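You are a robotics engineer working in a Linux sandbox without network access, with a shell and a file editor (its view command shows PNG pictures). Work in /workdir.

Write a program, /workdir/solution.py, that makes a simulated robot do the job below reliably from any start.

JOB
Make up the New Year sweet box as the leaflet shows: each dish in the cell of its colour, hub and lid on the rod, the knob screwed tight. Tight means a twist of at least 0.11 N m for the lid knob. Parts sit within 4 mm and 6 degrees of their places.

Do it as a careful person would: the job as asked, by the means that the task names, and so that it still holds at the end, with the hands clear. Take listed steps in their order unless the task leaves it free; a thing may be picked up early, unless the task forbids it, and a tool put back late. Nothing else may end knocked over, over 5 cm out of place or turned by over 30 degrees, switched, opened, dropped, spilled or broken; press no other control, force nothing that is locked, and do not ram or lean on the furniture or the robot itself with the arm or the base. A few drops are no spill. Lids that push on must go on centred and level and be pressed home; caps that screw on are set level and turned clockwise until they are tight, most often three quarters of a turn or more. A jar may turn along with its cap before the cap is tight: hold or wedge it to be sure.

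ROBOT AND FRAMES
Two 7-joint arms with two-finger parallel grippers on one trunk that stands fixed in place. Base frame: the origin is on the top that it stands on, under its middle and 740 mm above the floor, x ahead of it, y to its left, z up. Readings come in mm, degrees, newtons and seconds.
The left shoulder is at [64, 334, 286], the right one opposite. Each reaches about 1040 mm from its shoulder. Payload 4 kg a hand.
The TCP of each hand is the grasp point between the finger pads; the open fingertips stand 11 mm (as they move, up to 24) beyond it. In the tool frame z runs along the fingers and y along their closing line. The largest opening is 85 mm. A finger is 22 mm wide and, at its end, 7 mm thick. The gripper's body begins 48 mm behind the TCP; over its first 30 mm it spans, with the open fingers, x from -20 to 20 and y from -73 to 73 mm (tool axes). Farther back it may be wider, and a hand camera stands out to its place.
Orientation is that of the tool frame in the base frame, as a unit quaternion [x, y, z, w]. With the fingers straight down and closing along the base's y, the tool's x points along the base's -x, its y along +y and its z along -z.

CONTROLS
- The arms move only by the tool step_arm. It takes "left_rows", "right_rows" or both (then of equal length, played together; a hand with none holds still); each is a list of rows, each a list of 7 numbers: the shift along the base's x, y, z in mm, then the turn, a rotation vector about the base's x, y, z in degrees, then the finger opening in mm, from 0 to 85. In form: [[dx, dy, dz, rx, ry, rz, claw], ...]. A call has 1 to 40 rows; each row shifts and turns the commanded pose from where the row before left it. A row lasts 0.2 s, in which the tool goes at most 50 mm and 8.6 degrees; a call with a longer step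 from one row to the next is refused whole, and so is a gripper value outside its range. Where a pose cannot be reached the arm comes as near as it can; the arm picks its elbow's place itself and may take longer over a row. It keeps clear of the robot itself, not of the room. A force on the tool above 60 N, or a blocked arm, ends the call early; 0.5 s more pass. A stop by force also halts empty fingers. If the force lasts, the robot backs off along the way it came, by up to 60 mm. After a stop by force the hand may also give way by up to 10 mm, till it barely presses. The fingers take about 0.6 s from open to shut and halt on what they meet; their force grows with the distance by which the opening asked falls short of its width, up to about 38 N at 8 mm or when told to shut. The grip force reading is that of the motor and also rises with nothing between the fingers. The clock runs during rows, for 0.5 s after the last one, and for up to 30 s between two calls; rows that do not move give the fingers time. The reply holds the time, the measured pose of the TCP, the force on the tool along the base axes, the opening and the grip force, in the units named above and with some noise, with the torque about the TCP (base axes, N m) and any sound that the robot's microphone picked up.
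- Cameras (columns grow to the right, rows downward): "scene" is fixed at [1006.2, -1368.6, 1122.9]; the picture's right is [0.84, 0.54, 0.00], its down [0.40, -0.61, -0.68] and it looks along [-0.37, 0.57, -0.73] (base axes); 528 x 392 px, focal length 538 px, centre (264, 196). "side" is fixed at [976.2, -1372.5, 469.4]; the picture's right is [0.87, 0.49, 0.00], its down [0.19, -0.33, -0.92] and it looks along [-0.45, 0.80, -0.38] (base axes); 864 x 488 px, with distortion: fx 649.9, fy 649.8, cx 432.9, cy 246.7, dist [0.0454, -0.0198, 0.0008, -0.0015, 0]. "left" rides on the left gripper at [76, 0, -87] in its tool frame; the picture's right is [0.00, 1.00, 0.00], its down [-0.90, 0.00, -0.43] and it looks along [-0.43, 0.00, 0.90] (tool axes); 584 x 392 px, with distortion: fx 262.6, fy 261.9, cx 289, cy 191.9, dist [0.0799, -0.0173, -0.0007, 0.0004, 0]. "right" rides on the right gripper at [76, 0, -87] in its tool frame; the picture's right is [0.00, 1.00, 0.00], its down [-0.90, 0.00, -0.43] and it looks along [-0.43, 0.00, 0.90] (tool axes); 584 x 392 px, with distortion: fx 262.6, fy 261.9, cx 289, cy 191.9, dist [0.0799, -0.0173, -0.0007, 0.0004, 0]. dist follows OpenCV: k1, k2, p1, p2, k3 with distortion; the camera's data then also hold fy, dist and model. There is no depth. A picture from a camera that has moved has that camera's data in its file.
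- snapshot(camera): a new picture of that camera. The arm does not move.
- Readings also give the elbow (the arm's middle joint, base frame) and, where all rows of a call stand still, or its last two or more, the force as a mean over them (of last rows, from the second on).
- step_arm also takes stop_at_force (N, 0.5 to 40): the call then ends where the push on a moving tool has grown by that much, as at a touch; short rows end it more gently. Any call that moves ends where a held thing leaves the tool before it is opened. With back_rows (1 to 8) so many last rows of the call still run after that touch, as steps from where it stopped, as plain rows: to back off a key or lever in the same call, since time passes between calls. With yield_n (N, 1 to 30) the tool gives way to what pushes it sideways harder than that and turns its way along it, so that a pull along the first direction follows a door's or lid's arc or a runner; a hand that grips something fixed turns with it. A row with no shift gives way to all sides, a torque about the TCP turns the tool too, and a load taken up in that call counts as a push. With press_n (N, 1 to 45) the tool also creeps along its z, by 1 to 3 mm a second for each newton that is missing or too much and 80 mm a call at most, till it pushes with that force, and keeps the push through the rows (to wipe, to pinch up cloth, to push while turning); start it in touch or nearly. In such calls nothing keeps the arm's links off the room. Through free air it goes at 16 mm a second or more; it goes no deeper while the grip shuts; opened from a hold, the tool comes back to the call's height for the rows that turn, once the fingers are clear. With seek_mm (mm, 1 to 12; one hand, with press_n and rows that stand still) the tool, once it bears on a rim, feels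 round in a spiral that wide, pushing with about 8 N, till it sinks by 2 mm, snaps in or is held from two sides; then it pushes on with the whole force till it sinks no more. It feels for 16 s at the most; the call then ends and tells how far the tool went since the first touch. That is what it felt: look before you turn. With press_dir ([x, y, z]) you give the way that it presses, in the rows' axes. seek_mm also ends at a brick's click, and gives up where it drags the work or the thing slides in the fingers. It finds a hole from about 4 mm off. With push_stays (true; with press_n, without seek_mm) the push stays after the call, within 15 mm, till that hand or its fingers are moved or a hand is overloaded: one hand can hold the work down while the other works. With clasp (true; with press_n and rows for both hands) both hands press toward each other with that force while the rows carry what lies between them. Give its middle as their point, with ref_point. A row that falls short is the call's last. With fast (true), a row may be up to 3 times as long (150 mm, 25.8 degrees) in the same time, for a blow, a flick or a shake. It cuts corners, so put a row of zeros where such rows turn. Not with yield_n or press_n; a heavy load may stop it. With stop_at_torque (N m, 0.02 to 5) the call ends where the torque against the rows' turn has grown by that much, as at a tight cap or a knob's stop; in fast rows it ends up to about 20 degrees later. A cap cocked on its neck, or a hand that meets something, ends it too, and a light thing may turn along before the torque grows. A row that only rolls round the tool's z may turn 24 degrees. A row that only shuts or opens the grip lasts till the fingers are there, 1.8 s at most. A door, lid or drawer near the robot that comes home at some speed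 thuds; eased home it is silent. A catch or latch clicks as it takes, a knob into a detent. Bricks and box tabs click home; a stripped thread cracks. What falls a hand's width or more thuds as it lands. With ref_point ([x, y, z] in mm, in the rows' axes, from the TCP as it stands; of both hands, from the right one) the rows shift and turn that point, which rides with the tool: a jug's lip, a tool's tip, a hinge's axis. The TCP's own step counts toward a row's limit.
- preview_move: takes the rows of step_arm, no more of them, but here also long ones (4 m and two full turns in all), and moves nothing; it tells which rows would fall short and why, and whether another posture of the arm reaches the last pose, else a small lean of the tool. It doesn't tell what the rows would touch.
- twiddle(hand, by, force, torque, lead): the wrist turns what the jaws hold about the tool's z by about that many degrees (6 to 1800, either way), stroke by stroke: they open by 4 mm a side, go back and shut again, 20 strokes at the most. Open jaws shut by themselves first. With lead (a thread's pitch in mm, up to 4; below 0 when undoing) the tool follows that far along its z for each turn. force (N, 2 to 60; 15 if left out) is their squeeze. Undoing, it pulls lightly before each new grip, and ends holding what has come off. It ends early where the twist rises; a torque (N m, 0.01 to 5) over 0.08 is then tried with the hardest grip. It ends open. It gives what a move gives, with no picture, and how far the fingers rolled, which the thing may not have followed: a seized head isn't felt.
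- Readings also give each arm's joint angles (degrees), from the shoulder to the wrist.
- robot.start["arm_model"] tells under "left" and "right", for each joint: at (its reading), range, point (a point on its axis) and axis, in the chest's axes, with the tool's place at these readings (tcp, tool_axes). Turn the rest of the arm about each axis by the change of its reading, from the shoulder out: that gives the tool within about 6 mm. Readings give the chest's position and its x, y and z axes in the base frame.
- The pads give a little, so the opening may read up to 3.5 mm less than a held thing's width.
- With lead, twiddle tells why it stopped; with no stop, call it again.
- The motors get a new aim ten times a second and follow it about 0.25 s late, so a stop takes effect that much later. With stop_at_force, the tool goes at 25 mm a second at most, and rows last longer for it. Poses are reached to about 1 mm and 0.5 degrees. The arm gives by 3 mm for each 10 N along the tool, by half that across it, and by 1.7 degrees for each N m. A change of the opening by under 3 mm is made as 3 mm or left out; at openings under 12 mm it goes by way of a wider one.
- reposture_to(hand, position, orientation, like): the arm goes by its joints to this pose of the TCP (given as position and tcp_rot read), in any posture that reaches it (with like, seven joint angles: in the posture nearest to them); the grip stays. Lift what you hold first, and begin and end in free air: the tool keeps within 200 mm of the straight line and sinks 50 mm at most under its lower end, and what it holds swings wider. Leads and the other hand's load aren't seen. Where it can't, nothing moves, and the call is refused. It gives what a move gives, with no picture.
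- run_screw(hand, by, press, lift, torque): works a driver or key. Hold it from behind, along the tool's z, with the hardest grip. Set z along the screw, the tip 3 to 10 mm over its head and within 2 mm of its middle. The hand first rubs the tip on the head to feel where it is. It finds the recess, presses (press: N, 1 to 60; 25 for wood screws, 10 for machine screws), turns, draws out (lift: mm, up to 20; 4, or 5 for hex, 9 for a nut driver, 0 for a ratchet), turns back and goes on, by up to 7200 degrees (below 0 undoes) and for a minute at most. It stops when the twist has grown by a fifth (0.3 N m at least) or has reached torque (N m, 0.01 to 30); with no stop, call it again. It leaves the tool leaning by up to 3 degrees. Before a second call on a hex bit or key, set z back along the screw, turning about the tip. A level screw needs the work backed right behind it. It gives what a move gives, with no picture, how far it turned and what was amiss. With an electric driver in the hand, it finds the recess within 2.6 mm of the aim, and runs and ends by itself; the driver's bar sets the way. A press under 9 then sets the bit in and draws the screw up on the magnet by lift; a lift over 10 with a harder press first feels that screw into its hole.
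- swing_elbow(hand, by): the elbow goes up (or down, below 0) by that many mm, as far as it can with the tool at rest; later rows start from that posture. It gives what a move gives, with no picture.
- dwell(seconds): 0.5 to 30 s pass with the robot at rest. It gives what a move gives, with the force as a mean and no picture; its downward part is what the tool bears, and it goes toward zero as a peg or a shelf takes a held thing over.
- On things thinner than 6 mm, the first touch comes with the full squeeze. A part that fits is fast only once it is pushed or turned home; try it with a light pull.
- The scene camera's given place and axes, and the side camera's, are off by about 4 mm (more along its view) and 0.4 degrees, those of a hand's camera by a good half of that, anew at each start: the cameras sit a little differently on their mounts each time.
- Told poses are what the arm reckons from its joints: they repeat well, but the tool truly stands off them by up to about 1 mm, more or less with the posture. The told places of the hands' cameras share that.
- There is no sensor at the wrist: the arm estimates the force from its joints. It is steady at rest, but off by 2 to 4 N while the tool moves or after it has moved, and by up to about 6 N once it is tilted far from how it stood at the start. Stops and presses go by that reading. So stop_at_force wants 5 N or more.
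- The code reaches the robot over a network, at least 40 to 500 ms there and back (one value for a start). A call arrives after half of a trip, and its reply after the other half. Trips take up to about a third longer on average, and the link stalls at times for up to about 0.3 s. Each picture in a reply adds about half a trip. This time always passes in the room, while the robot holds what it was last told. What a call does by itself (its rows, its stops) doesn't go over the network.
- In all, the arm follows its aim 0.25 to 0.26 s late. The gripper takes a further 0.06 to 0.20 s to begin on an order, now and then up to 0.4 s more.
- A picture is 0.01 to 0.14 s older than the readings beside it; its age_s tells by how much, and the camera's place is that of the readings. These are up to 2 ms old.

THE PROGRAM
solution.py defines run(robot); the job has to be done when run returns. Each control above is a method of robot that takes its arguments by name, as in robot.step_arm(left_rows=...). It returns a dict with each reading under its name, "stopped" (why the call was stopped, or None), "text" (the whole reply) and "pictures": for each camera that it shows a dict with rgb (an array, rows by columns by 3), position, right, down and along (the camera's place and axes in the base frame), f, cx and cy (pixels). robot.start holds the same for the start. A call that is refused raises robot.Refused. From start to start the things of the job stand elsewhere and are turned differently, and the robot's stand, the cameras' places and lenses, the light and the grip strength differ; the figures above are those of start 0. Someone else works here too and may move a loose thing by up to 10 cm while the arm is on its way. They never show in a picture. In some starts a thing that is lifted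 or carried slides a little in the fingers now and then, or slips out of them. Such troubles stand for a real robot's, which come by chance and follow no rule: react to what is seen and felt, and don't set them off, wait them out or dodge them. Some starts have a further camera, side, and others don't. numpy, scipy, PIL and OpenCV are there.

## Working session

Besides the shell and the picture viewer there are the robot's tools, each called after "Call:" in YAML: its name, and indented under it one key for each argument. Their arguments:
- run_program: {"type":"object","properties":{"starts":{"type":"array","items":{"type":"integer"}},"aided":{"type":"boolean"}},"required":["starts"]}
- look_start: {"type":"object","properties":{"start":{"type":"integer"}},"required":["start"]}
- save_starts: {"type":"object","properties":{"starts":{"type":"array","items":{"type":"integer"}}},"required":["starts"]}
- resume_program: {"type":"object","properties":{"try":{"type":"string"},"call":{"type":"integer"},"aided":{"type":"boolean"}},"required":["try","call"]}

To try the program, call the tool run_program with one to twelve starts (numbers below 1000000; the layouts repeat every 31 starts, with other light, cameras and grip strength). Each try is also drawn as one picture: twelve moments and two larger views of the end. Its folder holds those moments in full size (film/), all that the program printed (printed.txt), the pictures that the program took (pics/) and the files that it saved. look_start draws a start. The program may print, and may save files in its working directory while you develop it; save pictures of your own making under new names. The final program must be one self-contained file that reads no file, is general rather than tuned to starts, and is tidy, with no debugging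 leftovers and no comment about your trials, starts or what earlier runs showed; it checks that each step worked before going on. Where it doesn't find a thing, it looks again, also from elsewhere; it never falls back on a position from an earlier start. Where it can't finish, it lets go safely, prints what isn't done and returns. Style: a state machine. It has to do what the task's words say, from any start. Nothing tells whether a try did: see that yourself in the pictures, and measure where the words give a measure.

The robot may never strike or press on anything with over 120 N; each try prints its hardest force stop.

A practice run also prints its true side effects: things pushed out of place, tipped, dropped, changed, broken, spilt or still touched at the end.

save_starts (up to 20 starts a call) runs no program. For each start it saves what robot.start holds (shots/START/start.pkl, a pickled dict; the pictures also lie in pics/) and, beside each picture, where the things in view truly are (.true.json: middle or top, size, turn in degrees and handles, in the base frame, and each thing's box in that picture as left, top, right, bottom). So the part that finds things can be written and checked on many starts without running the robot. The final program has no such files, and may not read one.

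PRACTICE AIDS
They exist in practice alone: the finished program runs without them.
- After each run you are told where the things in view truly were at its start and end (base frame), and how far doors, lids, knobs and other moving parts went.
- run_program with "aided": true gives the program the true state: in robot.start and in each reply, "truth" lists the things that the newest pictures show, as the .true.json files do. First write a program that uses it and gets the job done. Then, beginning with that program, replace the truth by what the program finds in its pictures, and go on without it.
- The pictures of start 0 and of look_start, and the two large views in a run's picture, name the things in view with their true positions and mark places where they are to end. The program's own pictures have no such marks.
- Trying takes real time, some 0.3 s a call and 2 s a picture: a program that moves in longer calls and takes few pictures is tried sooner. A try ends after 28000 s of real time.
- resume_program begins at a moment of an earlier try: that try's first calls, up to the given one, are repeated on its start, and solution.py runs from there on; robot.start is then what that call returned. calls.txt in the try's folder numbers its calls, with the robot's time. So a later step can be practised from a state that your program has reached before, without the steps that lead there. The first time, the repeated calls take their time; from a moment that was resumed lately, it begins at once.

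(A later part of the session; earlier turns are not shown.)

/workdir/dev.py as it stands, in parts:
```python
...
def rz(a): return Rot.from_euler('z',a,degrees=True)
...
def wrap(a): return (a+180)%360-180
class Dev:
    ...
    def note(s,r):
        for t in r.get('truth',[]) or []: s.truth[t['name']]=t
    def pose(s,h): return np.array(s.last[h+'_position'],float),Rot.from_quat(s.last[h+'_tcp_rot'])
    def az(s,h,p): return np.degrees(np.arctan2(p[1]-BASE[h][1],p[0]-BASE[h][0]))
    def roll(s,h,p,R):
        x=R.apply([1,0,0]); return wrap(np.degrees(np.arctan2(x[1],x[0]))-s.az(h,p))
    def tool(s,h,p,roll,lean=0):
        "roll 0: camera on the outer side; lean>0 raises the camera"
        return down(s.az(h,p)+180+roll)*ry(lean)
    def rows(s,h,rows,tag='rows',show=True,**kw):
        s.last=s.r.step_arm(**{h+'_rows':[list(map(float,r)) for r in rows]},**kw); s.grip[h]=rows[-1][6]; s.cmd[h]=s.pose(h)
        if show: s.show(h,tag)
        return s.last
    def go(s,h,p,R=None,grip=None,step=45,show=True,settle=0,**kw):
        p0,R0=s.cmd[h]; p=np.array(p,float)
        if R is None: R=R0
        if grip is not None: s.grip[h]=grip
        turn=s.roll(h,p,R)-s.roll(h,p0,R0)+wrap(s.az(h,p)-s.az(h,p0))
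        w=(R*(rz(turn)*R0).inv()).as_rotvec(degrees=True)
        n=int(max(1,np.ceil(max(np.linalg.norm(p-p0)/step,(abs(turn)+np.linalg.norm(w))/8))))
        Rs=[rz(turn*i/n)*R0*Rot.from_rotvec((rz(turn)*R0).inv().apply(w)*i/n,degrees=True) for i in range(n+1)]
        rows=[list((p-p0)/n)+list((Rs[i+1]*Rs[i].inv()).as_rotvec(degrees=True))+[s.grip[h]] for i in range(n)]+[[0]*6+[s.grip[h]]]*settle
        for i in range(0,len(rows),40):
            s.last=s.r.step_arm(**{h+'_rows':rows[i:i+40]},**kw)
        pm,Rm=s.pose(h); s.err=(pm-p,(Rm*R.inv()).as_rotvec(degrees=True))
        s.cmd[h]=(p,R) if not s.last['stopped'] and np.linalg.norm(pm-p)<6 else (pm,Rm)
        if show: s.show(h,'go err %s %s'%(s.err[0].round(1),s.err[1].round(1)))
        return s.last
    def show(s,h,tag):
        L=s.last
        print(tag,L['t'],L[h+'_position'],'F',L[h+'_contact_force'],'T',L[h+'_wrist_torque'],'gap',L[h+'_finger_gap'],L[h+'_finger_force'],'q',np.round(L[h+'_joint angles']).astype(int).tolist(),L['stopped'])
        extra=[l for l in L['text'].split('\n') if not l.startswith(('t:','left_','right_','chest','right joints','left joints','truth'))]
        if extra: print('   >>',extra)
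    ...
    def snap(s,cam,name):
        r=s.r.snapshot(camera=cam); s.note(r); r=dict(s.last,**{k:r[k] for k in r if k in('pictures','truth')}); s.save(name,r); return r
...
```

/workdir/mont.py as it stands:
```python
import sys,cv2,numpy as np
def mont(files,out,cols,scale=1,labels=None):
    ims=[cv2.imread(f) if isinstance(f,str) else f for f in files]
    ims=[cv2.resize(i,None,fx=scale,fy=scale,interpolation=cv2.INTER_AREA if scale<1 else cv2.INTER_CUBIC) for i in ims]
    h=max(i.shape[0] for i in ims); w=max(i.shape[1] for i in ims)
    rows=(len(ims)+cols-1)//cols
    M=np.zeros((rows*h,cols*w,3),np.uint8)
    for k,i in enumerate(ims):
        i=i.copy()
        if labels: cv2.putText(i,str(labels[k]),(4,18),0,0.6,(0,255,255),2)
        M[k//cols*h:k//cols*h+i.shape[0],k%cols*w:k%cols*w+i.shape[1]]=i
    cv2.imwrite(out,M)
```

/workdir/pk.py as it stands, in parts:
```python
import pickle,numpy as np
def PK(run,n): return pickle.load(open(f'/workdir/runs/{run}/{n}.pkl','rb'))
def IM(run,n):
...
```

```bash
cd /workdir; python3 - <<'E'
s=open('dev.py').read()
s=s.replace("""        for i in range(0,len(rows),40):""","""        rows=np.array(rows); rows[:,:3]=np.diff(np.vstack([[0,0,0],np.cumsum(rows[:,:3],0).round(1)]),axis=0).round(1); rows=rows.tolist()
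        for i in range(0,len(rows),40):""")
open('dev.py','w').write(s)
E
cat > solution.py <<'E'
import sys; sys.path.insert(0,'/workdir')
from dev import *
def run(robot):
    d=Dev(robot)
    h='right'
    T=np.array([577,-605.])
    def exact(p,R):
        d.go(h,p,R,settle=3,show=False)
        for i in range(2):
            e,w=d.err
            if np.linalg.norm(e)<.5: break
            d.rows(h,[list(-e)+list(-w)+[d.grip[h]]]+[[0]*6+[d.grip[h]]]*3,show=False); d.cmd[h]=(np.array(p,float),R); d.err=(d.pose(h)[0]-p,(d.pose(h)[1]*R.inv()).as_rotvec(degrees=True))
        d.show(h,'exact %s'%d.err[0].round(1))
    def pick(p,R,z,g=45,name='x'):
        d.go(h,[*d.cmd[h][0][:2],170],show=False)
        d.go(h,[*p,170],R,grip=g,show=False); d.go(h,[*p,z+40],show=False); exact(np.array([*p,z]),R)
        d.go(h,[*p,z],grip=0,settle=3); d.go(h,[*p,170]); d.snap(h,name+'_held')
    def put(p,R,z0,z1,name,g):
        d.go(h,[*p,170],R,show=False); exact(np.array([*p,z0]),R); d.snap(h,name+'_over')
        d.go(h,[*p,z1],step=4,stop_at_force=8); d.snap(h,name+'_down')
    def release(g,name):
        p=d.pose(h)[0]
        d.rows(h,[[0]*6+[g]]*3); d.go(h,p+[0,0,60],show=False); d.snap(h,name+'_after')
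    R=d.tool(h,T,0)
    pick([452,-722],R,62.5,name='hub')
    put(T,R,62.5+84+8,62.5+6-3,'hub',35); release(35,'hub'); print(d.truth['centre hub'])
    for name,cell,off,dyaw in(('lotus seed dish',90,(0,0),0),('peanut dish',45,(0,1.5),0),('red date dish',225,(0,3),0),('dried plum dish',135,(2.5,0),2)):
        d.snap('scene','sc'); t=d.truth[name]; c=np.array(t['centre']); a=t['yaw']; print(t)
        p=c[:2]+.8*np.array([np.cos(np.radians(a)),np.sin(np.radians(a))])
        q=T+rz(cell).apply([66.8+off[0],off[1],0])[:2]
        turn=wrap(cell+dyaw-a-(d.az(h,q)-d.az(h,p))); R=d.tool(h,p,-turn/2)
        pick(p,R,63.5,name=name[:4])
        put(q,rz(cell+dyaw-a)*R,63.5+34+6,63.5+6-3,name[:4],28); release(28,name[:4]); print(d.truth[name])
    c=np.array(d.truth['sweet box lid']['centre']); R=d.tool(h,c,0,36)
    d.go(h,[*d.cmd[h][0][:2],170],show=False); d.go(h,[650,-700,170],d.tool(h,c,0,20),show=False)
    o=R.apply([0,0,1]); o=o[:2]/np.linalg.norm(o[:2])*-6
    pick(c[:2]+o,R,58,55,name='lid')
    put(T+o,R,58+84-20+10,58+34-3,'lid',45); release(45,'lid'); print(d.truth['sweet box lid'])
    R=d.tool(h,T,100); d.snap('scene','sc'); c=np.array(d.truth['lid knob']['centre'])
    d.go(h,[*T,170],d.tool(h,T,0))
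    pick(c[:2],R,35,55,name='knob')
    put(T,R,35+84+8,35+74-3,'knob',45)
E
```

```text
(no output)
```

Call:
run_program:
  starts: [1]
  aided: true

```text
start 1: the program ran to its end; ended at 185 s after 125 calls; force stops 0; side effects: sweets knob is still touched; picture: runs/007_start1/film.png
truly, at the start (base frame, mm): red date dish middle [446.0, -497.0, 32.0], turned 43.0 degrees; melon seed dish middle [211.0, -422.0, 32.0], turned 83.0 degrees; green raisin dish middle [505.0, -261.0, 24.0], turned -122.0 degrees; kumquat dish middle [358.0, -653.0, 30.0], turned -149.0 degrees; peanut dish middle [308.0, -358.0, 32.0], turned 39.0 degrees; lotus seed dish middle [504.0, -405.0, 32.0], turned -143.0 degrees; dried plum dish middle [312.0, -550.0, 32.0], turned 124.0 degrees; haw candy dish middle [413.0, -192.0, 28.0], turned -118.0 degrees; centre hub middle [452.0, -722.0, 33.0], turned -162.0 degrees; sweet box lid middle [776.0, -776.0, 28.0], turned -45.0 degrees; lid knob middle [596.0, -810.0, 19.0], turned 58.0 degrees; end board middle [366.0, 83.0, 30.0], turned -45.0 degrees; back board middle [392.0, 109.0, 30.0], turned -45.0 degrees; end board middle [341.0, 58.0, 30.0], turned -45.0 degrees; labelled board middle [315.0, 33.0, 30.0], turned -45.0 degrees; sweet box leaflet middle [671.0, -157.0, 145.0], turned -40.0 degrees
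truly, at the end (base frame, mm): red date dish middle [531.0, -653.0, 38.0], turned -135.0 degrees; melon seed dish middle [211.0, -422.0, 32.0], turned 83.0 degrees; green raisin dish middle [505.0, -261.0, 24.0], turned -122.0 degrees; kumquat dish middle [358.0, -653.0, 30.0], turned -149.0 degrees; peanut dish middle [624.0, -558.0, 38.0], turned 45.0 degrees; lotus seed dish middle [577.0, -540.0, 38.0], turned 90.0 degrees; dried plum dish middle [530.0, -558.0, 38.0], turned 136.0 degrees; haw candy dish middle [413.0, -192.0, 28.0], turned -118.0 degrees; centre hub middle [578.0, -605.0, 39.0], turned -161.0 degrees; sweet box lid middle [578.0, -605.0, 62.0], turned -47.0 degrees; lid knob middle [577.0, -605.0, 96.0], turned 57.0 degrees; round sweet box middle [577.0, -605.0, 50.0], turned -45.0 degrees; sweet box board middle [552.0, -602.0, 4.0], turned -45.0 degrees; end board middle [366.0, 83.0, 30.0], turned -45.0 degrees; back board middle [392.0, 109.0, 30.0], turned -45.0 degrees; end board middle [341.0, 58.0, 30.0], turned -45.0 degrees
one
go err [-0.2 -0.1  0.3] [ 0.2  0.1 -0. ] 148.8 [770.7, -772.9, 170.3] F [-0.2, 1.2, 0.0] T [0.09, 0.12, -0.06] gap 30.8 20.7 q [-35, 58, -9, 49, 11, 38, -6] None
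exact [-0.   0.2 -0.2] 152.9 [571.9, -601.6, 131.8] F [-1.4, 0.0, 0.9] T [0.22, 0.07, 0.11] gap 30.8 20.6 q [-21, 32, 7, 114, 12, -2, -18] None
go err [ 0.2  0.1 17.7] [ 0.2  0.1 -0. ] 155.8 [572.1, -601.7, 106.7] F [-0.2, -0.2, 0.7] T [0.2, 0.1, -0.18] gap 30.8 20.3 q [-20, 35, 8, 115, 12, -6, -18] stopped in row 9 (right hand): the force on the tool changed by as much as was asked; the commanded pose now lies on the row's line, as far along as the tool got
   >> ["stopped in row 9 (right hand): the force on the tool changed by as much as was asked; the commanded pose now lies on the row's line, as far along as the tool got"]
rows 157.8 [571.9, -601.5, 106.6] F [-0.1, -0.2, 1.6] T [0.22, 0.14, -0.16] gap 45.1 0.1 q [-20, 35, 8, 115, 12, -6, -18] None
{'name': 'sweet box lid', 'centre': [577.0, -605.0, 62.0], 'size': [214.0, 214.0, 40.0], 'yaw': -47.0, 'tilt': 0, 'foot_top_z': [42.0, 82.0]}
go err [0.3 0.2 0.7] [ 0.2 -0.3 -0. ] 161.7 [577.3, -604.8, 170.7] F [0.0, -1.1, -0.6] T [0.23, -0.04, 0.06] gap 45.1 0.0 q [-32, 44, -7, 67, 5, 69, -3] None
exact [ 0.3  0.2 -0.3] 172.5 [596.3, -809.8, 34.7] F [0.6, -0.8, -1.2] T [0.29, 0.02, 0.03] gap 55.3 0.1 q [-44, 76, -12, 22, 12, 82, 111] None
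go err [-0.2  0.1  1.5] [ 0.2  0.3 -0.1] 174.4 [595.8, -809.9, 36.5] F [0.3, -0.2, 1.1] T [0.24, -0.13, -0.09] gap 29.7 21.3 q [-44, 77, -12, 20, 12, 84, 112] None
go err [ -2.    2.4 -23. ] [-0.3 -0.2  0. ] 177.1 [594.0, -807.6, 147.0] F [-0.1, -1.4, -1.9] T [0.4, 0.03, 0.01] gap 29.7 20.6 q [-42, 76, -10, 2, 10, 102, 114] None
   >> ['right hand out of reach, approached as far as the arm can: row 3 (row 3: joint 4 at its end (1 is at the shoulder); short by 23.0 mm and 0.0 degrees)']
exact [-0.1 -0.3  0.2] 181.7 [576.9, -605.3, 127.2] F [1.1, -0.6, -0.2] T [0.04, 0.16, -0.07] gap 29.7 20.9 q [-35, 47, -13, 70, 10, 64, 93] None
go err [ 0.  -1.1  7.2] [ 0.1 -0.1 -0.1] 184.2 [577.0, -606.1, 113.2] F [0.8, -0.2, 1.7] T [0.04, 0.28, 0.07] gap 29.7 20.2 q [-35, 48, -13, 71, 10, 62, 93] stopped in row 6 (right hand): the force on the tool changed by as much as was asked; the commanded pose now lies on the row's line, as far along as the tool got
   >> ["stopped in row 6 (right hand): the force on the tool changed by as much as was asked; the commanded pose now lies on the row's line, as far along as the tool got"]
```

```bash
cd /workdir; cat $(ls -d runs/* | tail -1)/printed.txt | cut -c1-220 | sed "s/'size'.*'yaw'/yaw/; s/, 'box'.*//"
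```

```text
exact [-0.3  0.3  0. ] 8.7 [451.7, -721.7, 62.5] F [-0.3, -1.4, -1.4] T [0.36, -0.06, 0.08] gap 45.1 0.1 q [-53, 48, -14, 81, 13, 52, 7] None
go err [-0.3  0.2  0.2] [-0.  -0.1  0.1] 10.7 [451.7, -721.8, 62.7] F [0.0, -1.5, -1.1] T [0.35, 0.01, 0.1] gap 22.0 21.3 q [-53, 48, -14, 81, 13, 52, 7] None
go err [-0.2  0.   0.6] [-0.1 -0.1  0.1] 12.2 [451.8, -722.0, 170.6] F [-0.9, -1.2, -2.0] T [0.31, -0.13, 0.07] gap 22.0 20.9 q [-54, 41, -16, 75, 12, 66, 9] None
exact [ 0.   0.  -0.2] 15.7 [577.0, -605.0, 154.3] F [0.4, -1.2, 0.3] T [0.25, -0.04, 0.12] gap 22.0 20.5 q [-35, 46, -15, 68, 11, 68, -7] None
go err [ 0.6 -0.3  3.2] [-0.1 -0.1  0.1] 21.4 [577.6, -605.3, 68.7] F [-0.4, 0.1, 5.6] T [0.07, 0.06, 0.09] gap 22.0 20.9 q [-35, 52, -14, 73, 14, 57, -9] None
rows 23.8 [577.6, -605.4, 68.7] F [0.3, 0.3, 0.8] T [-0.05, -0.05, 0.08] gap 35.3 0.0 q [-35, 52, -14, 73, 14, 57, -9] None
{'name': 'centre hub', 'centre': [578.0, -605.0, 39.0], yaw: -161.0, 'tilt': 0, 'foot_top_z': [14.0, 63.0]}
{'name': 'lotus seed dish', 'centre': [504.0, -405.0, 32.0], yaw: -143.0, 'tilt': 0, 'foot_top_z': [8.0, 55.0]}
exact [-0.3 -0.4 -0.4] 35.4 [503.1, -405.9, 63.1] F [1.8, -0.5, 0.1] T [0.19, 0.11, -0.02] gap 45.1 0.0 q [-30, 42, -32, 104, 31, 42, 30] None
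go err [-0.3 -0.4 -0.5] [-0.1 -0.4  0.3] 37.4 [503.1, -405.9, 63.0] F [1.9, -0.8, 0.0] T [0.23, 0.11, -0.01] gap 15.7 20.9 q [-30, 42, -32, 104, 31, 42, 30] None
go err [-0.7 -0.2  0.4] [-0.1 -0.4  0.2] 38.7 [502.7, -405.7, 170.4] F [0.0, -0.8, -1.0] T [0.28, 0.16, -0.01] gap 15.7 21.2 q [-35, 32, -38, 97, 23, 58, 37] None
exact [-0.2  0.2  0.3] 44.8 [576.8, -538.0, 103.8] F [1.6, -1.8, 0.5] T [0.34, 0.16, 0.14] gap 15.7 20.5 q [-24, 45, -3, 79, 2, 57, -59] None
go err [ 0.2 -0.3  2.5] [0.1 0.1 0. ] 48.0 [577.2, -538.5, 69.0] F [0.1, -0.1, 4.8] T [0.23, 0.25, -0.06] gap 15.7 20.8 q [-24, 48, -3, 80, 2, 52, -59] None
rows 50.4 [577.1, -538.5, 69.0] F [1.4, -0.6, 1.0] T [0.28, 0.16, -0.05] gap 28.3 0.0 q [-24, 48, -3, 80, 2, 52, -59] None
{'name': 'lotus seed dish', 'centre': [577.0, -540.0, 38.0], yaw: 90.0, 'tilt': 0, 'foot_top_z': [14.0, 61.0]}
{'name': 'peanut dish', 'centre': [308.0, -358.0, 32.0], yaw: 39.0, 'tilt': 0, 'foot_top_z': [8.0, 55.0]}
exact [ 0.5 -0.4  0. ] 61.5 [309.1, -357.9, 63.5] F [-0.8, -1.1, -1.8] T [0.4, -0.19, -0.01] gap 45.1 0.1 q [-18, 24, -14, 140, 18, 18, -30] None
go err [ 0.3 -0.5  0. ] [-0.2 -0.1 -0.1] 63.5 [308.9, -358.0, 63.5] F [-0.9, -0.7, -0.7] T [0.36, -0.28, 0.0] gap 15.7 20.7 q [-17, 23, -13, 141, 19, 17, -30] None
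go err [-0.3 -0.1 -0.4] [-0.2 -0.1 -0.1] 64.8 [308.3, -357.6, 169.6] F [0.7, -0.8, -0.9] T [0.16, 0.07, 0.04] gap 15.7 21.1 q [-28, 5, -24, 131, 3, 44, -15] None
exact [-0.6  0.6 -0.3] 72.8 [622.6, -556.1, 103.2] F [1.5, -1.6, -1.9] T [0.38, 0.28, 0.04] gap 15.7 21.0 q [-29, 52, -16, 65, 14, 64, 2] None
go err [ 1.3 -0.3  3.3] [ 0.1 -0.  -0.2] 76.0 [624.5, -557.0, 69.8] F [1.2, -2.1, 4.9] T [0.43, -0.09, -0.07] gap 15.7 20.3 q [-30, 55, -17, 67, 15, 61, 1] None
rows 78.5 [624.4, -557.0, 69.8] F [0.1, -1.7, 0.2] T [0.38, -0.11, -0.06] gap 28.3 0.0 q [-30, 55, -17, 67, 15, 61, 1] None
{'name': 'peanut dish', 'centre': [623.0, -558.0, 38.0], yaw: 45.0, 'tilt': 0, 'foot_top_z': [14.0, 61.0]}
{'name': 'red date dish', 'centre': [446.0, -497.0, 32.0], yaw: 43.0, 'tilt': 0, 'foot_top_z': [8.0, 55.0]}
exact [ 0.5 -0.2 -0.1] 89.8 [447.1, -496.7, 63.4] F [0.5, -1.3, 0.0] T [0.39, 0.01, -0.05] gap 45.1 0.0 q [-44, 40, -31, 109, 31, 40, 54] None
go err [ 0.6 -0.2  0. ] [-0.2  0.  -0.3] 91.8 [447.2, -496.7, 63.5] F [0.4, -1.0, 0.0] T [0.33, -0.02, -0.05] gap 15.7 21.3 q [-44, 40, -31, 109, 31, 40, 54] None
go err [-0.5  0.2  0.3] [-0.2  0.  -0.3] 93.2 [446.1, -496.3, 170.3] F [1.2, -0.6, -1.5] T [0.14, 0.19, -0.08] gap 15.7 20.9 q [-51, 30, -40, 102, 22, 56, 62] None
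exact [ 0.   0.6 -0.5] 103.8 [531.9, -653.8, 103.0] F [0.7, -1.0, -1.1] T [0.21, 0.02, -0.17] gap 15.7 20.4 q [-30, 46, 8, 75, -7, 59, -79] None
go err [-1.6  0.9  3.1] [ 0.3  0.7 -0.1] 107.2 [530.3, -653.5, 69.6] F [-1.2, -1.5, 2.2] T [0.37, 0.33, -0.04] gap 15.7 20.6 q [-30, 49, 8, 76, -7, 56, -78] stopped in row 10 (right hand): the force on the tool changed b
   >> ["stopped in row 10 (right hand): the force on the tool changed by as much as was asked; the commanded pose now lies on the row's line, as far along as the tool got"]
rows 109.1 [531.7, -654.1, 69.7] F [0.8, -1.4, 0.7] T [0.27, 0.14, -0.03] gap 28.3 0.0 q [-30, 49, 8, 77, -8, 55, -78] None
{'name': 'red date dish', 'centre': [530.0, -653.0, 38.0], yaw: -135.0, 'tilt': 0, 'foot_top_z': [14.0, 61.0]}
{'name': 'dried plum dish', 'centre': [312.0, -550.0, 32.0], yaw: 124.0, 'tilt': 0, 'foot_top_z': [8.0, 55.0]}
exact [-0.1 -0.2 -0.4] 119.1 [311.5, -549.5, 63.1] F [1.7, -0.7, 0.4] T [0.32, 0.19, -0.08] gap 45.1 0.1 q [-46, 28, -7, 126, 8, 26, -7] None
go err [-0.1 -0.3 -0.3] [-0.1  0.  -0.1] 121.0 [311.5, -549.6, 63.2] F [1.8, -0.7, 0.2] T [0.28, 0.19, -0.09] gap 15.7 21.4 q [-46, 28, -7, 126, 8, 26, -7] None
go err [-0.4 -0.4  0.5] [0.1 0.1 0.3] 122.5 [311.2, -549.7, 170.5] F [0.9, 0.5, -1.2] T [0.24, 0.16, -0.04] gap 15.7 21.3 q [-50, 15, -10, 118, 3, 47, -2] None
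exact [0.3 0.3 0.5] 131.1 [528.3, -555.7, 104.0] F [0.3, -2.4, -1.0] T [0.51, 0.09, 0.15] gap 15.7 20.1 q [-33, 41, -12, 87, 9, 53, -8] None
go err [ 1.2 -2.1 28.1] [ 0.2 -0.3 -0. ] 133.3 [529.2, -558.1, 94.6] F [2.0, -2.9, 0.6] T [0.3, 0.05, -0.09] gap 15.7 20.4 q [-33, 42, -12, 88, 10, 51, -8] stopped in row 5 (right hand): the force on the tool changed by 
   >> ["stopped in row 5 (right hand): the force on the tool changed by as much as was asked; the commanded pose now lies on the row's line, as far along as the tool got"]
rows 135.5 [528.3, -556.0, 94.1] F [2.3, -2.8, -0.2] T [0.56, 0.25, -0.02] gap 28.3 0.1 q [-33, 42, -11, 88, 10, 52, -9] None
{'name': 'dried plum dish', 'centre': [529.0, -557.0, 38.0], yaw: 136.0, 'tilt': 0, 'foot_top_z': [14.0, 61.0]}
exact [-0.1  0.1  0. ] 145.3 [770.8, -772.7, 58.0] F [-1.2, 0.9, 1.1] T [0.13, -0.05, 0.05] gap 55.3 0.0 q [-34, 65, -6, 54, 9, 25, -6] None
go err [-0.2 -0.1  0.4] [0.2 0.2 0.1] 147.2 [770.7, -772.9, 58.4] F [0.0, 1.0, 1.7] T [-0.02, 0.16, -0.06] gap 30.8 20.6 q [-34, 65, -5, 54, 9, 25, -6] None
go err [-0.2 -0.1  0.3] [ 0.2  0.1 -0. ] 148.8 [770.7, -772.9, 170.3] F [-0.2, 1.2, 0.0] T [0.09, 0.12, -0.06] gap 30.8 20.7 q [-35, 58, -9, 49, 11, 38, -6] None
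exact [-0.   0.2 -0.2] 152.9 [571.9, -601.6, 131.8] F [-1.4, 0.0, 0.9] T [0.22, 0.07, 0.11] gap 30.8 20.6 q [-21, 32, 7, 114, 12, -2, -18] None
go err [ 0.2  0.1 17.7] [ 0.2  0.1 -0. ] 155.8 [572.1, -601.7, 106.7] F [-0.2, -0.2, 0.7] T [0.2, 0.1, -0.18] gap 30.8 20.3 q [-20, 35, 8, 115, 12, -6, -18] stopped in row 9 (right hand): the force on the tool changed by
   >> ["stopped in row 9 (right hand): the force on the tool changed by as much as was asked; the commanded pose now lies on the row's line, as far along as the tool got"]
rows 157.8 [571.9, -601.5, 106.6] F [-0.1, -0.2, 1.6] T [0.22, 0.14, -0.16] gap 45.1 0.1 q [-20, 35, 8, 115, 12, -6, -18] None
{'name': 'sweet box lid', 'centre': [577.0, -605.0, 62.0], yaw: -47.0, 'tilt': 0, 'foot_top_z': [42.0, 82.0]}
go err [0.3 0.2 0.7] [ 0.2 -0.3 -0. ] 161.7 [577.3, -604.8, 170.7] F [0.0, -1.1, -0.6] T [0.23, -0.04, 0.06] gap 45.1 0.0 q [-32, 44, -7, 67, 5, 69, -3] None
exact [ 0.3  0.2 -0.3] 172.5 [596.3, -809.8, 34.7] F [0.6, -0.8, -1.2] T [0.29, 0.02, 0.03] gap 55.3 0.1 q [-44, 76, -12, 22, 12, 82, 111] None
go err [-0.2  0.1  1.5] [ 0.2  0.3 -0.1] 174.4 [595.8, -809.9, 36.5] F [0.3, -0.2, 1.1] T [0.24, -0.13, -0.09] gap 29.7 21.3 q [-44, 77, -12, 20, 12, 84, 112] None
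go err [ -2.    2.4 -23. ] [-0.3 -0.2  0. ] 177.1 [594.0, -807.6, 147.0] F [-0.1, -1.4, -1.9] T [0.4, 0.03, 0.01] gap 29.7 20.6 q [-42, 76, -10, 2, 10, 102, 114] None
   >> ['right hand out of reach, approached as far as the arm can: row 3 (row 3: joint 4 at its end (1 is at the shoulder); short by 23.0 mm and 0.0 degrees)']
exact [-0.1 -0.3  0.2] 181.7 [576.9, -605.3, 127.2] F [1.1, -0.6, -0.2] T [0.04, 0.16, -0.07] gap 29.7 20.9 q [-35, 47, -13, 70, 10, 64, 93] None
go err [ 0.  -1.1  7.2] [ 0.1 -0.1 -0.1] 184.2 [577.0, -606.1, 113.2] F [0.8, -0.2, 1.7] T [0.04, 0.28, 0.07] gap 29.7 20.2 q [-35, 48, -13, 71, 10, 62, 93] stopped in row 6 (right hand): the force on the tool changed by
   >> ["stopped in row 6 (right hand): the force on the tool changed by as much as was asked; the commanded pose now lies on the row's line, as far along as the tool got"]
```

```bash
cd /workdir; cat > solution.py <<'E'
import sys; sys.path.insert(0,'/workdir')
from dev import *
def run(robot):
    d=Dev(robot); h='right'
    for i in range(6):
        d.last=robot.twiddle(hand=h,by=360,force=20,torque=0.16,lead=1.0); d.show(h,'tw'); print(d.last[h+'_tcp_rot'])
        d.snap(h,f'tw{i}'); print(d.truth.get('lid knob'),d.truth.get('round sweet box',{}).get('yaw'),d.truth.get('sweet box lid',{}).get('yaw'))
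    d.cmd[h]=d.pose(h); d.go(h,d.pose(h)[0]+[0,0,60],grip=60); d.snap(h,'end')
E
```

```text
(no output)
```

Call:
resume_program:
  try: "007_start1"
  call: 125
  aided: true

```text
start 1: the program ran to its end; ended at 311 s after 14 calls; force stops 0; side effects: none; picture: runs/008_start1/film.png
truly, at the start (base frame, mm): red date dish middle [446.0, -497.0, 32.0], turned 43.0 degrees; melon seed dish middle [211.0, -422.0, 32.0], turned 83.0 degrees; green raisin dish middle [505.0, -261.0, 24.0], turned -122.0 degrees; kumquat dish middle [358.0, -653.0, 30.0], turned -149.0 degrees; peanut dish middle [308.0, -358.0, 32.0], turned 39.0 degrees; lotus seed dish middle [504.0, -405.0, 32.0], turned -143.0 degrees; dried plum dish middle [312.0, -550.0, 32.0], turned 124.0 degrees; haw candy dish middle [413.0, -192.0, 28.0], turned -118.0 degrees; centre hub middle [452.0, -722.0, 33.0], turned -162.0 degrees; sweet box lid middle [776.0, -776.0, 28.0], turned -45.0 degrees; lid knob middle [596.0, -810.0, 19.0], turned 58.0 degrees; end board middle [366.0, 83.0, 30.0], turned -45.0 degrees; back board middle [392.0, 109.0, 30.0], turned -45.0 degrees; end board middle [341.0, 58.0, 30.0], turned -45.0 degrees; labelled board middle [315.0, 33.0, 30.0], turned -45.0 degrees; sweet box leaflet middle [671.0, -157.0, 145.0], turned -40.0 degrees
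truly, at the end (base frame, mm): red date dish middle [531.0, -653.0, 38.0], turned -135.0 degrees; melon seed dish middle [211.0, -422.0, 32.0], turned 83.0 degrees; green raisin dish middle [505.0, -261.0, 24.0], turned -122.0 degrees; kumquat dish middle [357.0, -654.0, 30.0], turned -148.0 degrees; peanut dish middle [624.0, -558.0, 38.0], turned 45.0 degrees; lotus seed dish middle [577.0, -540.0, 38.0], turned 90.0 degrees; dried plum dish middle [529.0, -558.0, 38.0], turned 136.0 degrees; haw candy dish middle [413.0, -191.0, 28.0], turned -118.0 degrees; centre hub middle [578.0, -606.0, 39.0], turned -161.0 degrees; sweet box lid middle [577.0, -605.0, 62.0], turned -47.0 degrees; lid knob middle [577.0, -605.0, 93.0], turned 42.0 degrees; round sweet box middle [577.0, -605.0, 50.0], turned -45.0 degrees; sweet box board middle [552.0, -602.0, 4.0], turned -45.0 degrees; end board middle [366.0, 83.0, 30.0], turned -45.0 degrees; back board middle [392.0, 109.0, 30.0], turned -45.0 degrees; end board middle [341.0, 58.0, 30.0], turned -45.0 degrees
, 0.02] gap 44.4 0.0 q [-14, 49, 29, 72, -24, 65, -64] None
   >> ['fingers rolled: 360.0', 'strokes: 3']
[-0.588, 0.809, 0.002, 0.003]
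{'name': 'lid knob', 'centre': [577.0, -605.0, 95.0], 'size': [30.0, 30.0, 22.0], 'yaw': 57.0, 'tilt': 0, 'foot_top_z': [84.0, 106.0]} -45.0 -47.0
tw 239.6 [577.1, -605.2, 111.5] F [-0.1, 0.5, -0.5] T [0.03, 0.1, -0.05] gap 44.4 0.0 q [-15, 49, 26, 72, -22, 64, -65] None
   >> ['fingers rolled: 360.0', 'strokes: 4']
[-0.585, 0.811, 0.002, 0.004]
{'name': 'lid knob', 'centre': [577.0, -605.0, 94.0], 'size': [30.0, 30.0, 22.0], 'yaw': 56.0, 'tilt': 0, 'foot_top_z': [83.0, 105.0]} -45.0 -47.0
tw 272.5 [577.0, -605.0, 111.0] F [0.6, 0.0, -0.7] T [0.13, 0.15, 0.02] gap 44.4 0.1 q [-16, 48, 25, 72, -21, 63, -66] None
   >> ['fingers rolled: 360.0', 'strokes: 4']
[-0.585, 0.811, 0.0, 0.006]
{'name': 'lid knob', 'centre': [577.0, -605.0, 93.0], 'size': [30.0, 30.0, 22.0], 'yaw': 55.0, 'tilt': 0, 'foot_top_z': [82.0, 104.0]} -45.0 -47.0
tw 284.6 [576.9, -605.2, 111.0] F [0.6, -1.1, 0.9] T [0.34, 0.26, 0.1] gap 44.1 0.1 q [-15, 49, 26, 72, -22, 64, -71] the twist at the wrist rose to the torque asked for
   >> ['fingers rolled: 1.0', 'strokes: 2', 'stopped: the twist at the wrist rose to the torque asked for']
[-0.538, 0.843, 0.001, 0.006]
{'name': 'lid knob', 'centre': [577.0, -605.0, 93.0], 'size': [30.0, 30.0, 22.0], 'yaw': 45.0, 'tilt': 0, 'foot_top_z': [82.0, 104.0]} -45.0 -47.0
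tw 296.5 [576.7, -605.7, 111.0] F [0.5, -0.9, 0.0] T [0.36, -0.03, 0.0] gap 43.8 0.1 q [-15, 49, 26, 72, -22, 64, -72] the twist at the wrist rose to the torque asked for
   >> ['fingers rolled: 0.0', 'strokes: 2', 'stopped: the twist at the wrist rose to the torque asked for']
[-0.537, 0.844, 0.001, 0.005]
{'name': 'lid knob', 'centre': [577.0, -605.0, 93.0], 'size': [30.0, 30.0, 22.0], 'yaw': 43.0, 'tilt': 0, 'foot_top_z': [82.0, 104.0]} -45.0 -47.0
tw 308.7 [576.9, -605.6, 110.8] F [0.5, -0.5, -0.6] T [0.2, -0.05, 0.1] gap 44.1 0.0 q [-15, 49, 26, 72, -22, 64, -71] the twist at the wrist rose to the torque asked for
   >> ['fingers rolled: 0.0', 'strokes: 2', 'stopped: the twist at the wrist rose to the torque asked for']
[-0.539, 0.842, 0.001, 0.005]
{'name': 'lid knob', 'centre': [577.0, -605.0, 93.0], 'size': [30.0, 30.0, 22.0], 'yaw': 42.0, 'tilt': 0, 'foot_top_z': [82.0, 104.0]} -45.0 -47.0
go err [-0.6  0.3  0.5] [0. 0. 0.] 310.2 [576.3, -605.3, 171.3] F [1.1, 0.1, -1.5] T [0.09, 0.08, -0.06] gap 59.8 0.0 q [-15, 45, 27, 68, -21, 72, -73] None
```

```bash
cd /workdir; cat runs/008_start1/calls.txt | tail -16 | tr '\n' ';'; cat > solution.py <<'E'
import sys; sys.path.insert(0,'/workdir')
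from dev import *
def run(robot):
    d=Dev(robot); h='right'
    d.rows(h,[[0]*6+[0]]*4)
    for i in range(30):
        d.rows(h,[[0,0,0,0,0,-2 if i<20 else -6,0]]+[[0]*6+[0]]*3,show=False)
        L=d.last; r=robot.snapshot(camera=h); d.note(r)
        print(i,np.round(d.pose(h)[1].as_euler('ZYX',degrees=True)[0],1),L[h+'_wrist_torque'],d.truth['lid knob']['yaw'],d.truth['sweet box lid']['yaw'],d.truth.get('round sweet box',{}).get('yaw'),L[h+'_finger_gap'],[l for l in L['text'].split('\n') if not l.startswith(('t:','left','right','chest'))])
E
```

```text
124 184.2 s step_arm;125 184.4 s snapshot;126 206.8 s twiddle;127 207.1 s snapshot;128 239.6 s twiddle;129 239.9 s snapshot;130 272.5 s twiddle;131 272.8 s snapshot;132 284.6 s twiddle;133 284.9 s snapshot;134 296.5 s twiddle;135 296.8 s snapshot;136 308.7 s twiddle;137 308.9 s snapshot;138 310.2 s step_arm;139 310.5 s snapshot;
```

Call:
resume_program:
  try: "008_start1"
  call: 130
  aided: true

```text
start 1: the program ran to its end; ended at 334 s after 61 calls; force stops 0; side effects: sweets knob is still touched; picture: runs/009_start1/film.png
truly, at the start (base frame, mm): red date dish middle [446.0, -497.0, 32.0], turned 43.0 degrees; melon seed dish middle [211.0, -422.0, 32.0], turned 83.0 degrees; green raisin dish middle [505.0, -261.0, 24.0], turned -122.0 degrees; kumquat dish middle [358.0, -653.0, 30.0], turned -149.0 degrees; peanut dish middle [308.0, -358.0, 32.0], turned 39.0 degrees; lotus seed dish middle [504.0, -405.0, 32.0], turned -143.0 degrees; dried plum dish middle [312.0, -550.0, 32.0], turned 124.0 degrees; haw candy dish middle [413.0, -192.0, 28.0], turned -118.0 degrees; centre hub middle [452.0, -722.0, 33.0], turned -162.0 degrees; sweet box lid middle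 [776.0, -776.0, 28.0], turned -45.0 degrees; lid knob middle [596.0, -810.0, 19.0], turned 58.0 degrees; end board middle [366.0, 83.0, 30.0], turned -45.0 degrees; back board middle [392.0, 109.0, 30.0], turned -45.0 degrees; end board middle [341.0, 58.0, 30.0], turned -45.0 degrees; labelled board middle [315.0, 33.0, 30.0], turned -45.0 degrees; sweet box leaflet middle [671.0, -157.0, 145.0], turned -40.0 degrees
truly, at the end (base frame, mm): red date dish middle [512.0, -628.0, 38.0], turned -160.0 degrees; melon seed dish middle [211.0, -422.0, 32.0], turned 83.0 degrees; green raisin dish middle [505.0, -261.0, 24.0], turned -122.0 degrees; kumquat dish middle [357.0, -654.0, 30.0], turned -148.0 degrees; peanut dish middle [639.0, -581.0, 38.0], turned 20.0 degrees; lotus seed dish middle [603.0, -543.0, 38.0], turned 65.0 degrees; dried plum dish middle [552.0, -541.0, 38.0], turned 110.0 degrees; haw candy dish middle [414.0, -191.0, 28.0], turned -118.0 degrees; centre hub middle [576.0, -605.0, 39.0], turned 173.0 degrees; sweet box lid middle [576.0, -604.0, 62.0], turned -72.0 degrees; lid knob middle [575.0, -605.0, 93.0], turned 15.0 degrees; round sweet box middle [575.0, -605.0, 50.0], turned -70.0 degrees; sweet box board middle [552.0, -602.0, 4.0], turned -45.0 degrees; end board middle [366.0, 83.0, 30.0], turned -45.0 degrees; back board middle [392.0, 109.0, 30.0], turned -45.0 degrees; end board middle [341.0, 58.0, 30.0], turned -45.0 degrees
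rows 274.4 [577.2, -604.9, 110.8] F [1.0, 0.3, 0.5] T [0.22, 0.38, 0.04] gap 29.7 21.6 q [-16, 48, 25, 72, -21, 64, -66] None
0 -110.4 [0.18, -0.02, 0.12] 53.0 -47.0 -45.0 29.7 []
1 -112.2 [0.08, -0.14, 0.0] 52.0 -47.0 -45.0 29.7 []
2 -114.1 [0.2, -0.13, 0.11] 50.0 -47.0 -45.0 29.7 []
3 -116.1 [0.18, 0.0, 0.18] 48.0 -47.0 -45.0 29.7 []
4 -118.2 [0.44, 0.26, 0.14] 47.0 -47.0 -45.0 29.7 []
5 -120.0 [0.22, 0.14, 0.01] 46.0 -47.0 -45.0 29.7 []
6 -122.1 [0.4, 0.32, 0.2] 45.0 -47.0 -45.0 29.7 []
7 -124.0 [0.33, 0.46, 0.09] 44.0 -47.0 -45.0 29.7 []
8 -125.9 [0.06, 0.08, 0.06] 44.0 -47.0 -45.0 29.7 []
9 -128.3 [0.33, 0.13, 0.17] 44.0 -47.0 -45.0 29.7 []
10 -130.1 [0.44, 0.08, 0.18] 44.0 -47.0 -45.0 29.7 []
11 -132.1 [0.14, -0.32, 0.03] 44.0 -47.0 -45.0 30.1 []
12 -134.0 [0.13, -0.1, -0.07] 43.0 -47.0 -45.0 30.1 []
13 -136.2 [0.05, -0.12, -0.04] 43.0 -47.0 -45.0 30.1 []
14 -138.2 [0.09, -0.03, -0.07] 43.0 -47.0 -45.0 30.1 []
15 -140.2 [0.08, 0.05, -0.13] 43.0 -47.0 -45.0 30.1 []
16 -142.4 [0.31, 0.38, 0.06] 43.0 -47.0 -45.0 30.1 []
17 -144.3 [0.36, 0.48, 0.08] 43.0 -47.0 -45.0 29.7 []
18 -146.5 [0.29, 0.24, 0.02] 43.0 -47.0 -45.0 29.7 []
19 -148.5 [0.36, 0.18, -0.1] 43.0 -47.0 -45.0 29.7 []
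20 -154.2 [0.13, -0.14, 0.03] 42.0 -47.0 -45.0 29.7 []
21 -160.0 [0.37, 0.09, 0.19] 42.0 -48.0 -46.0 28.7 []
22 -166.2 [0.27, 0.22, 0.27] 37.0 -51.0 -50.0 29.0 []
23 -172.3 [0.29, 0.1, 0.17] 34.0 -55.0 -53.0 29.7 []
24 -178.2 [0.17, 0.02, 0.18] 30.0 -58.0 -57.0 29.7 []
25 175.6 [0.15, 0.16, 0.0] 26.0 -62.0 -61.0 29.7 []
26 169.8 [0.43, 0.07, 0.1] 22.0 -66.0 -64.0 29.7 []
27 163.8 [0.41, 0.14, 0.04] 18.0 -69.0 -68.0 29.7 []
28 158.0 [0.32, 0.24, 0.25] 16.0 -72.0 -70.0 29.7 []
29 152.0 [0.28, -0.09, -0.14] 15.0 -72.0 -70.0 30.1 []
```

```bash
cd /workdir; cat > solution.py <<'E'
import sys; sys.path.insert(0,'/workdir')
from dev import *
def run(robot):
    d=Dev(robot); h='right'
    def rep(tag):
        L=d.last; r=robot.snapshot(camera=h); d.note(r)
        print(tag,np.round(d.pose(h)[1].as_euler('ZYX',degrees=True)[0],1),L[h+'_position'][2],L[h+'_contact_force'][2],L[h+'_wrist_torque'][2],'knob',d.truth['lid knob']['yaw'],d.truth['lid knob']['centre'][2],'lid',d.truth['sweet box lid']['yaw'],L[h+'_finger_gap'],[l[:50] for l in L['text'].split('\n') if not l.startswith(('t:','left','right','chest'))])
    d.rows(h,[[0]*6+[0]]*4)
    d.rows(h,[[0,0,0,0,0,2,0]]*10,show=False); rep('back')
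    d.rows(h,[[0]*6+[0]]*6,show=False,press_n=12); rep('press')
    for tq in (.03,.05,.08,.11,.11,.14,.14,.17,.2,.25,.3,.4,.5,.7):
        try: d.rows(h,[[0,0,0,0,0,-1,0]]*36,show=False,stop_at_torque=tq,press_n=12)
        except robot.Refused as e: print(e); d.rows(h,[[0,0,0,0,0,-1,0]]*36,show=False,stop_at_torque=tq)
        rep(tq)
E
```

```text
(no output)
```

Call:
resume_program:
  try: "008_start1"
  call: 130
  aided: true

```text
start 1: the program ran to its end; ended at 333 s after 33 calls; force stops 0; side effects: sweets lid is still touched; sweets knob is still touched; picture: runs/010_start1/film.png
truly, at the start (base frame, mm): red date dish middle [446.0, -497.0, 32.0], turned 43.0 degrees; melon seed dish middle [211.0, -422.0, 32.0], turned 83.0 degrees; green raisin dish middle [505.0, -261.0, 24.0], turned -122.0 degrees; kumquat dish middle [358.0, -653.0, 30.0], turned -149.0 degrees; peanut dish middle [308.0, -358.0, 32.0], turned 39.0 degrees; lotus seed dish middle [504.0, -405.0, 32.0], turned -143.0 degrees; dried plum dish middle [312.0, -550.0, 32.0], turned 124.0 degrees; haw candy dish middle [413.0, -192.0, 28.0], turned -118.0 degrees; centre hub middle [452.0, -722.0, 33.0], turned -162.0 degrees; sweet box lid middle [776.0, -776.0, 28.0], turned -45.0 degrees; lid knob middle [596.0, -810.0, 19.0], turned 58.0 degrees; end board middle [366.0, 83.0, 30.0], turned -45.0 degrees; back board middle [392.0, 109.0, 30.0], turned -45.0 degrees; end board middle [341.0, 58.0, 30.0], turned -45.0 degrees; labelled board middle [315.0, 33.0, 30.0], turned -45.0 degrees; sweet box leaflet middle [671.0, -157.0, 145.0], turned -40.0 degrees
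truly, at the end (base frame, mm): red date dish middle [537.0, -655.0, 38.0], turned -135.0 degrees; melon seed dish middle [216.0, -424.0, 32.0], turned 83.0 degrees; green raisin dish middle [505.0, -261.0, 24.0], turned -122.0 degrees; kumquat dish middle [361.0, -656.0, 30.0], turned -152.0 degrees; peanut dish middle [630.0, -560.0, 38.0], turned 45.0 degrees; lotus seed dish middle [584.0, -542.0, 38.0], turned 90.0 degrees; dried plum dish middle [536.0, -560.0, 38.0], turned 135.0 degrees; haw candy dish middle [418.0, -192.0, 28.0], turned -114.0 degrees; centre hub middle [584.0, -608.0, 39.0], turned -162.0 degrees; sweet box lid middle [584.0, -607.0, 62.0], turned -47.0 degrees; lid knob middle [584.0, -608.0, 93.0], turned 39.0 degrees; round sweet box middle [584.0, -608.0, 50.0], turned -45.0 degrees; sweet box board middle [558.0, -604.0, 4.0], turned -45.0 degrees; end board middle [366.0, 83.0, 30.0], turned -45.0 degrees; back board middle [392.0, 109.0, 30.0], turned -45.0 degrees; end board middle [341.0, 58.0, 30.0], turned -45.0 degrees
rows 274.4 [577.2, -604.9, 110.8] F [1.0, 0.3, 0.5] T [0.22, 0.38, 0.04] gap 29.7 21.6 q [-16, 48, 25, 72, -21, 64, -66] None
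back -88.5 110.8 -0.5 -0.05 knob 75.0 93.0 lid -47.0 29.7 []
press -88.5 110.8 12.1 -0.05 knob 75.0 93.0 lid -47.0 29.7 []
0.03 -89.7 110.6 -0.7 0.04 knob 74.0 93.0 lid -47.0 29.7 ['stopped in row 3 (right hand): the torque grew by ']
0.05 -108.3 110.3 1.2 -0.11 knob 55.0 93.0 lid -47.0 29.7 ['stopped in row 21 (right hand): the torque grew by']
0.08 -108.6 110.2 -0.2 -0.01 knob 55.0 93.0 lid -47.0 29.7 ['stopped in row 2 (right hand): the torque grew by ']
0.11 -108.6 110.2 -0.1 -0.08 knob 55.0 93.0 lid -47.0 29.7 ['stopped in row 2 (right hand): the torque grew by ']
0.11 -108.6 110.2 0.3 -0.05 knob 54.0 93.0 lid -47.0 29.7 ['stopped in row 2 (right hand): the torque grew by ']
0.14 -109.1 110.6 0.4 -0.09 knob 54.0 93.0 lid -47.0 29.7 ['stopped in row 2 (right hand): the torque grew by ']
0.14 -109.7 110.6 0.2 -0.18 knob 53.0 93.0 lid -47.0 29.7 ['stopped in row 3 (right hand): the torque grew by ']
0.17 -109.5 110.5 0.6 -0.11 knob 53.0 93.0 lid -47.0 29.7 ['stopped in row 3 (right hand): the torque grew by ']
0.2 -110.1 110.4 0.3 -0.17 knob 53.0 93.0 lid -47.0 29.7 ['stopped in row 2 (right hand): the torque grew by ']
0.25 -113.1 109.2 2.3 -0.07 knob 53.0 93.0 lid -47.0 29.0 ['stopped in row 5 (right hand): the torque grew by ']
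0.3 -120.0 108.0 1.7 -0.03 knob 50.0 93.0 lid -47.0 29.7 ['stopped in row 9 (right hand): the torque grew by ']
0.4 -155.0 105.4 11.4 0.38 knob 47.0 93.0 lid -47.0 29.0 []
0.5 168.6 105.3 12.9 0.07 knob 41.0 93.0 lid -47.0 29.7 []
0.7 133.2 104.9 11.5 0.31 knob 39.0 93.0 lid -47.0 29.7 []
```

```bash
cd /workdir; python3 -c "
from mont import *;from pk import *
R='007_start1'
mont([IM(R,n) for n in ('hub_over','lotu_over','red _over','lid_over','knob_held','knob_over')],'v/b.png',3,1)
"; cat > solution.py <<'E'
import sys; sys.path.insert(0,'/workdir')
from dev import *
def run(robot):
    d=Dev(robot); h='right'
    d.go('left',[400,170,400]); d.go('left',[330,470,400],d.tool('left',[330,470],d.roll('left',*d.pose('left')))); d.go('left',[230,575,400],d.tool('left',[230,575],d.roll('left',*d.pose('left'))))
    d.go(h,[400,-250,300],d.tool(h,[400,-250],-140))
    d.go(h,[300,-100,300],d.tool(h,[300,-100],0)); d.snap(h,'a'); d.snap('side','s0'); d.snap('scene','sc')
    d.go(h,[230,-20,260],d.tool(h,[230,-20],-45,-10)); d.snap(h,'b')
    d.go(h,[300,-100,300],d.tool(h,[300,-100],0))
    def pv(p,R,tag):
        p0,R0=d.pose(h); t=time.time()
        r=robot.preview_move(right_rows=[list(np.array(p)+[0,0,100]-p0)+list((R*R0.inv()).as_rotvec(degrees=True))+[40],[0,0,-100,0,0,0,40]])
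        print(tag,{k:v for k,v in r.items() if k!='text'} if tag[1]==0 else '',r['text'][:400])
    for p in ([98,-160,60],[170,-230,60],[60,-80,60],[200,-100,60]):
        for lean in (0,-15,-30,-40): pv(p,d.tool(h,p,0,lean),(p,lean))
E
```

```text
(no output)
```

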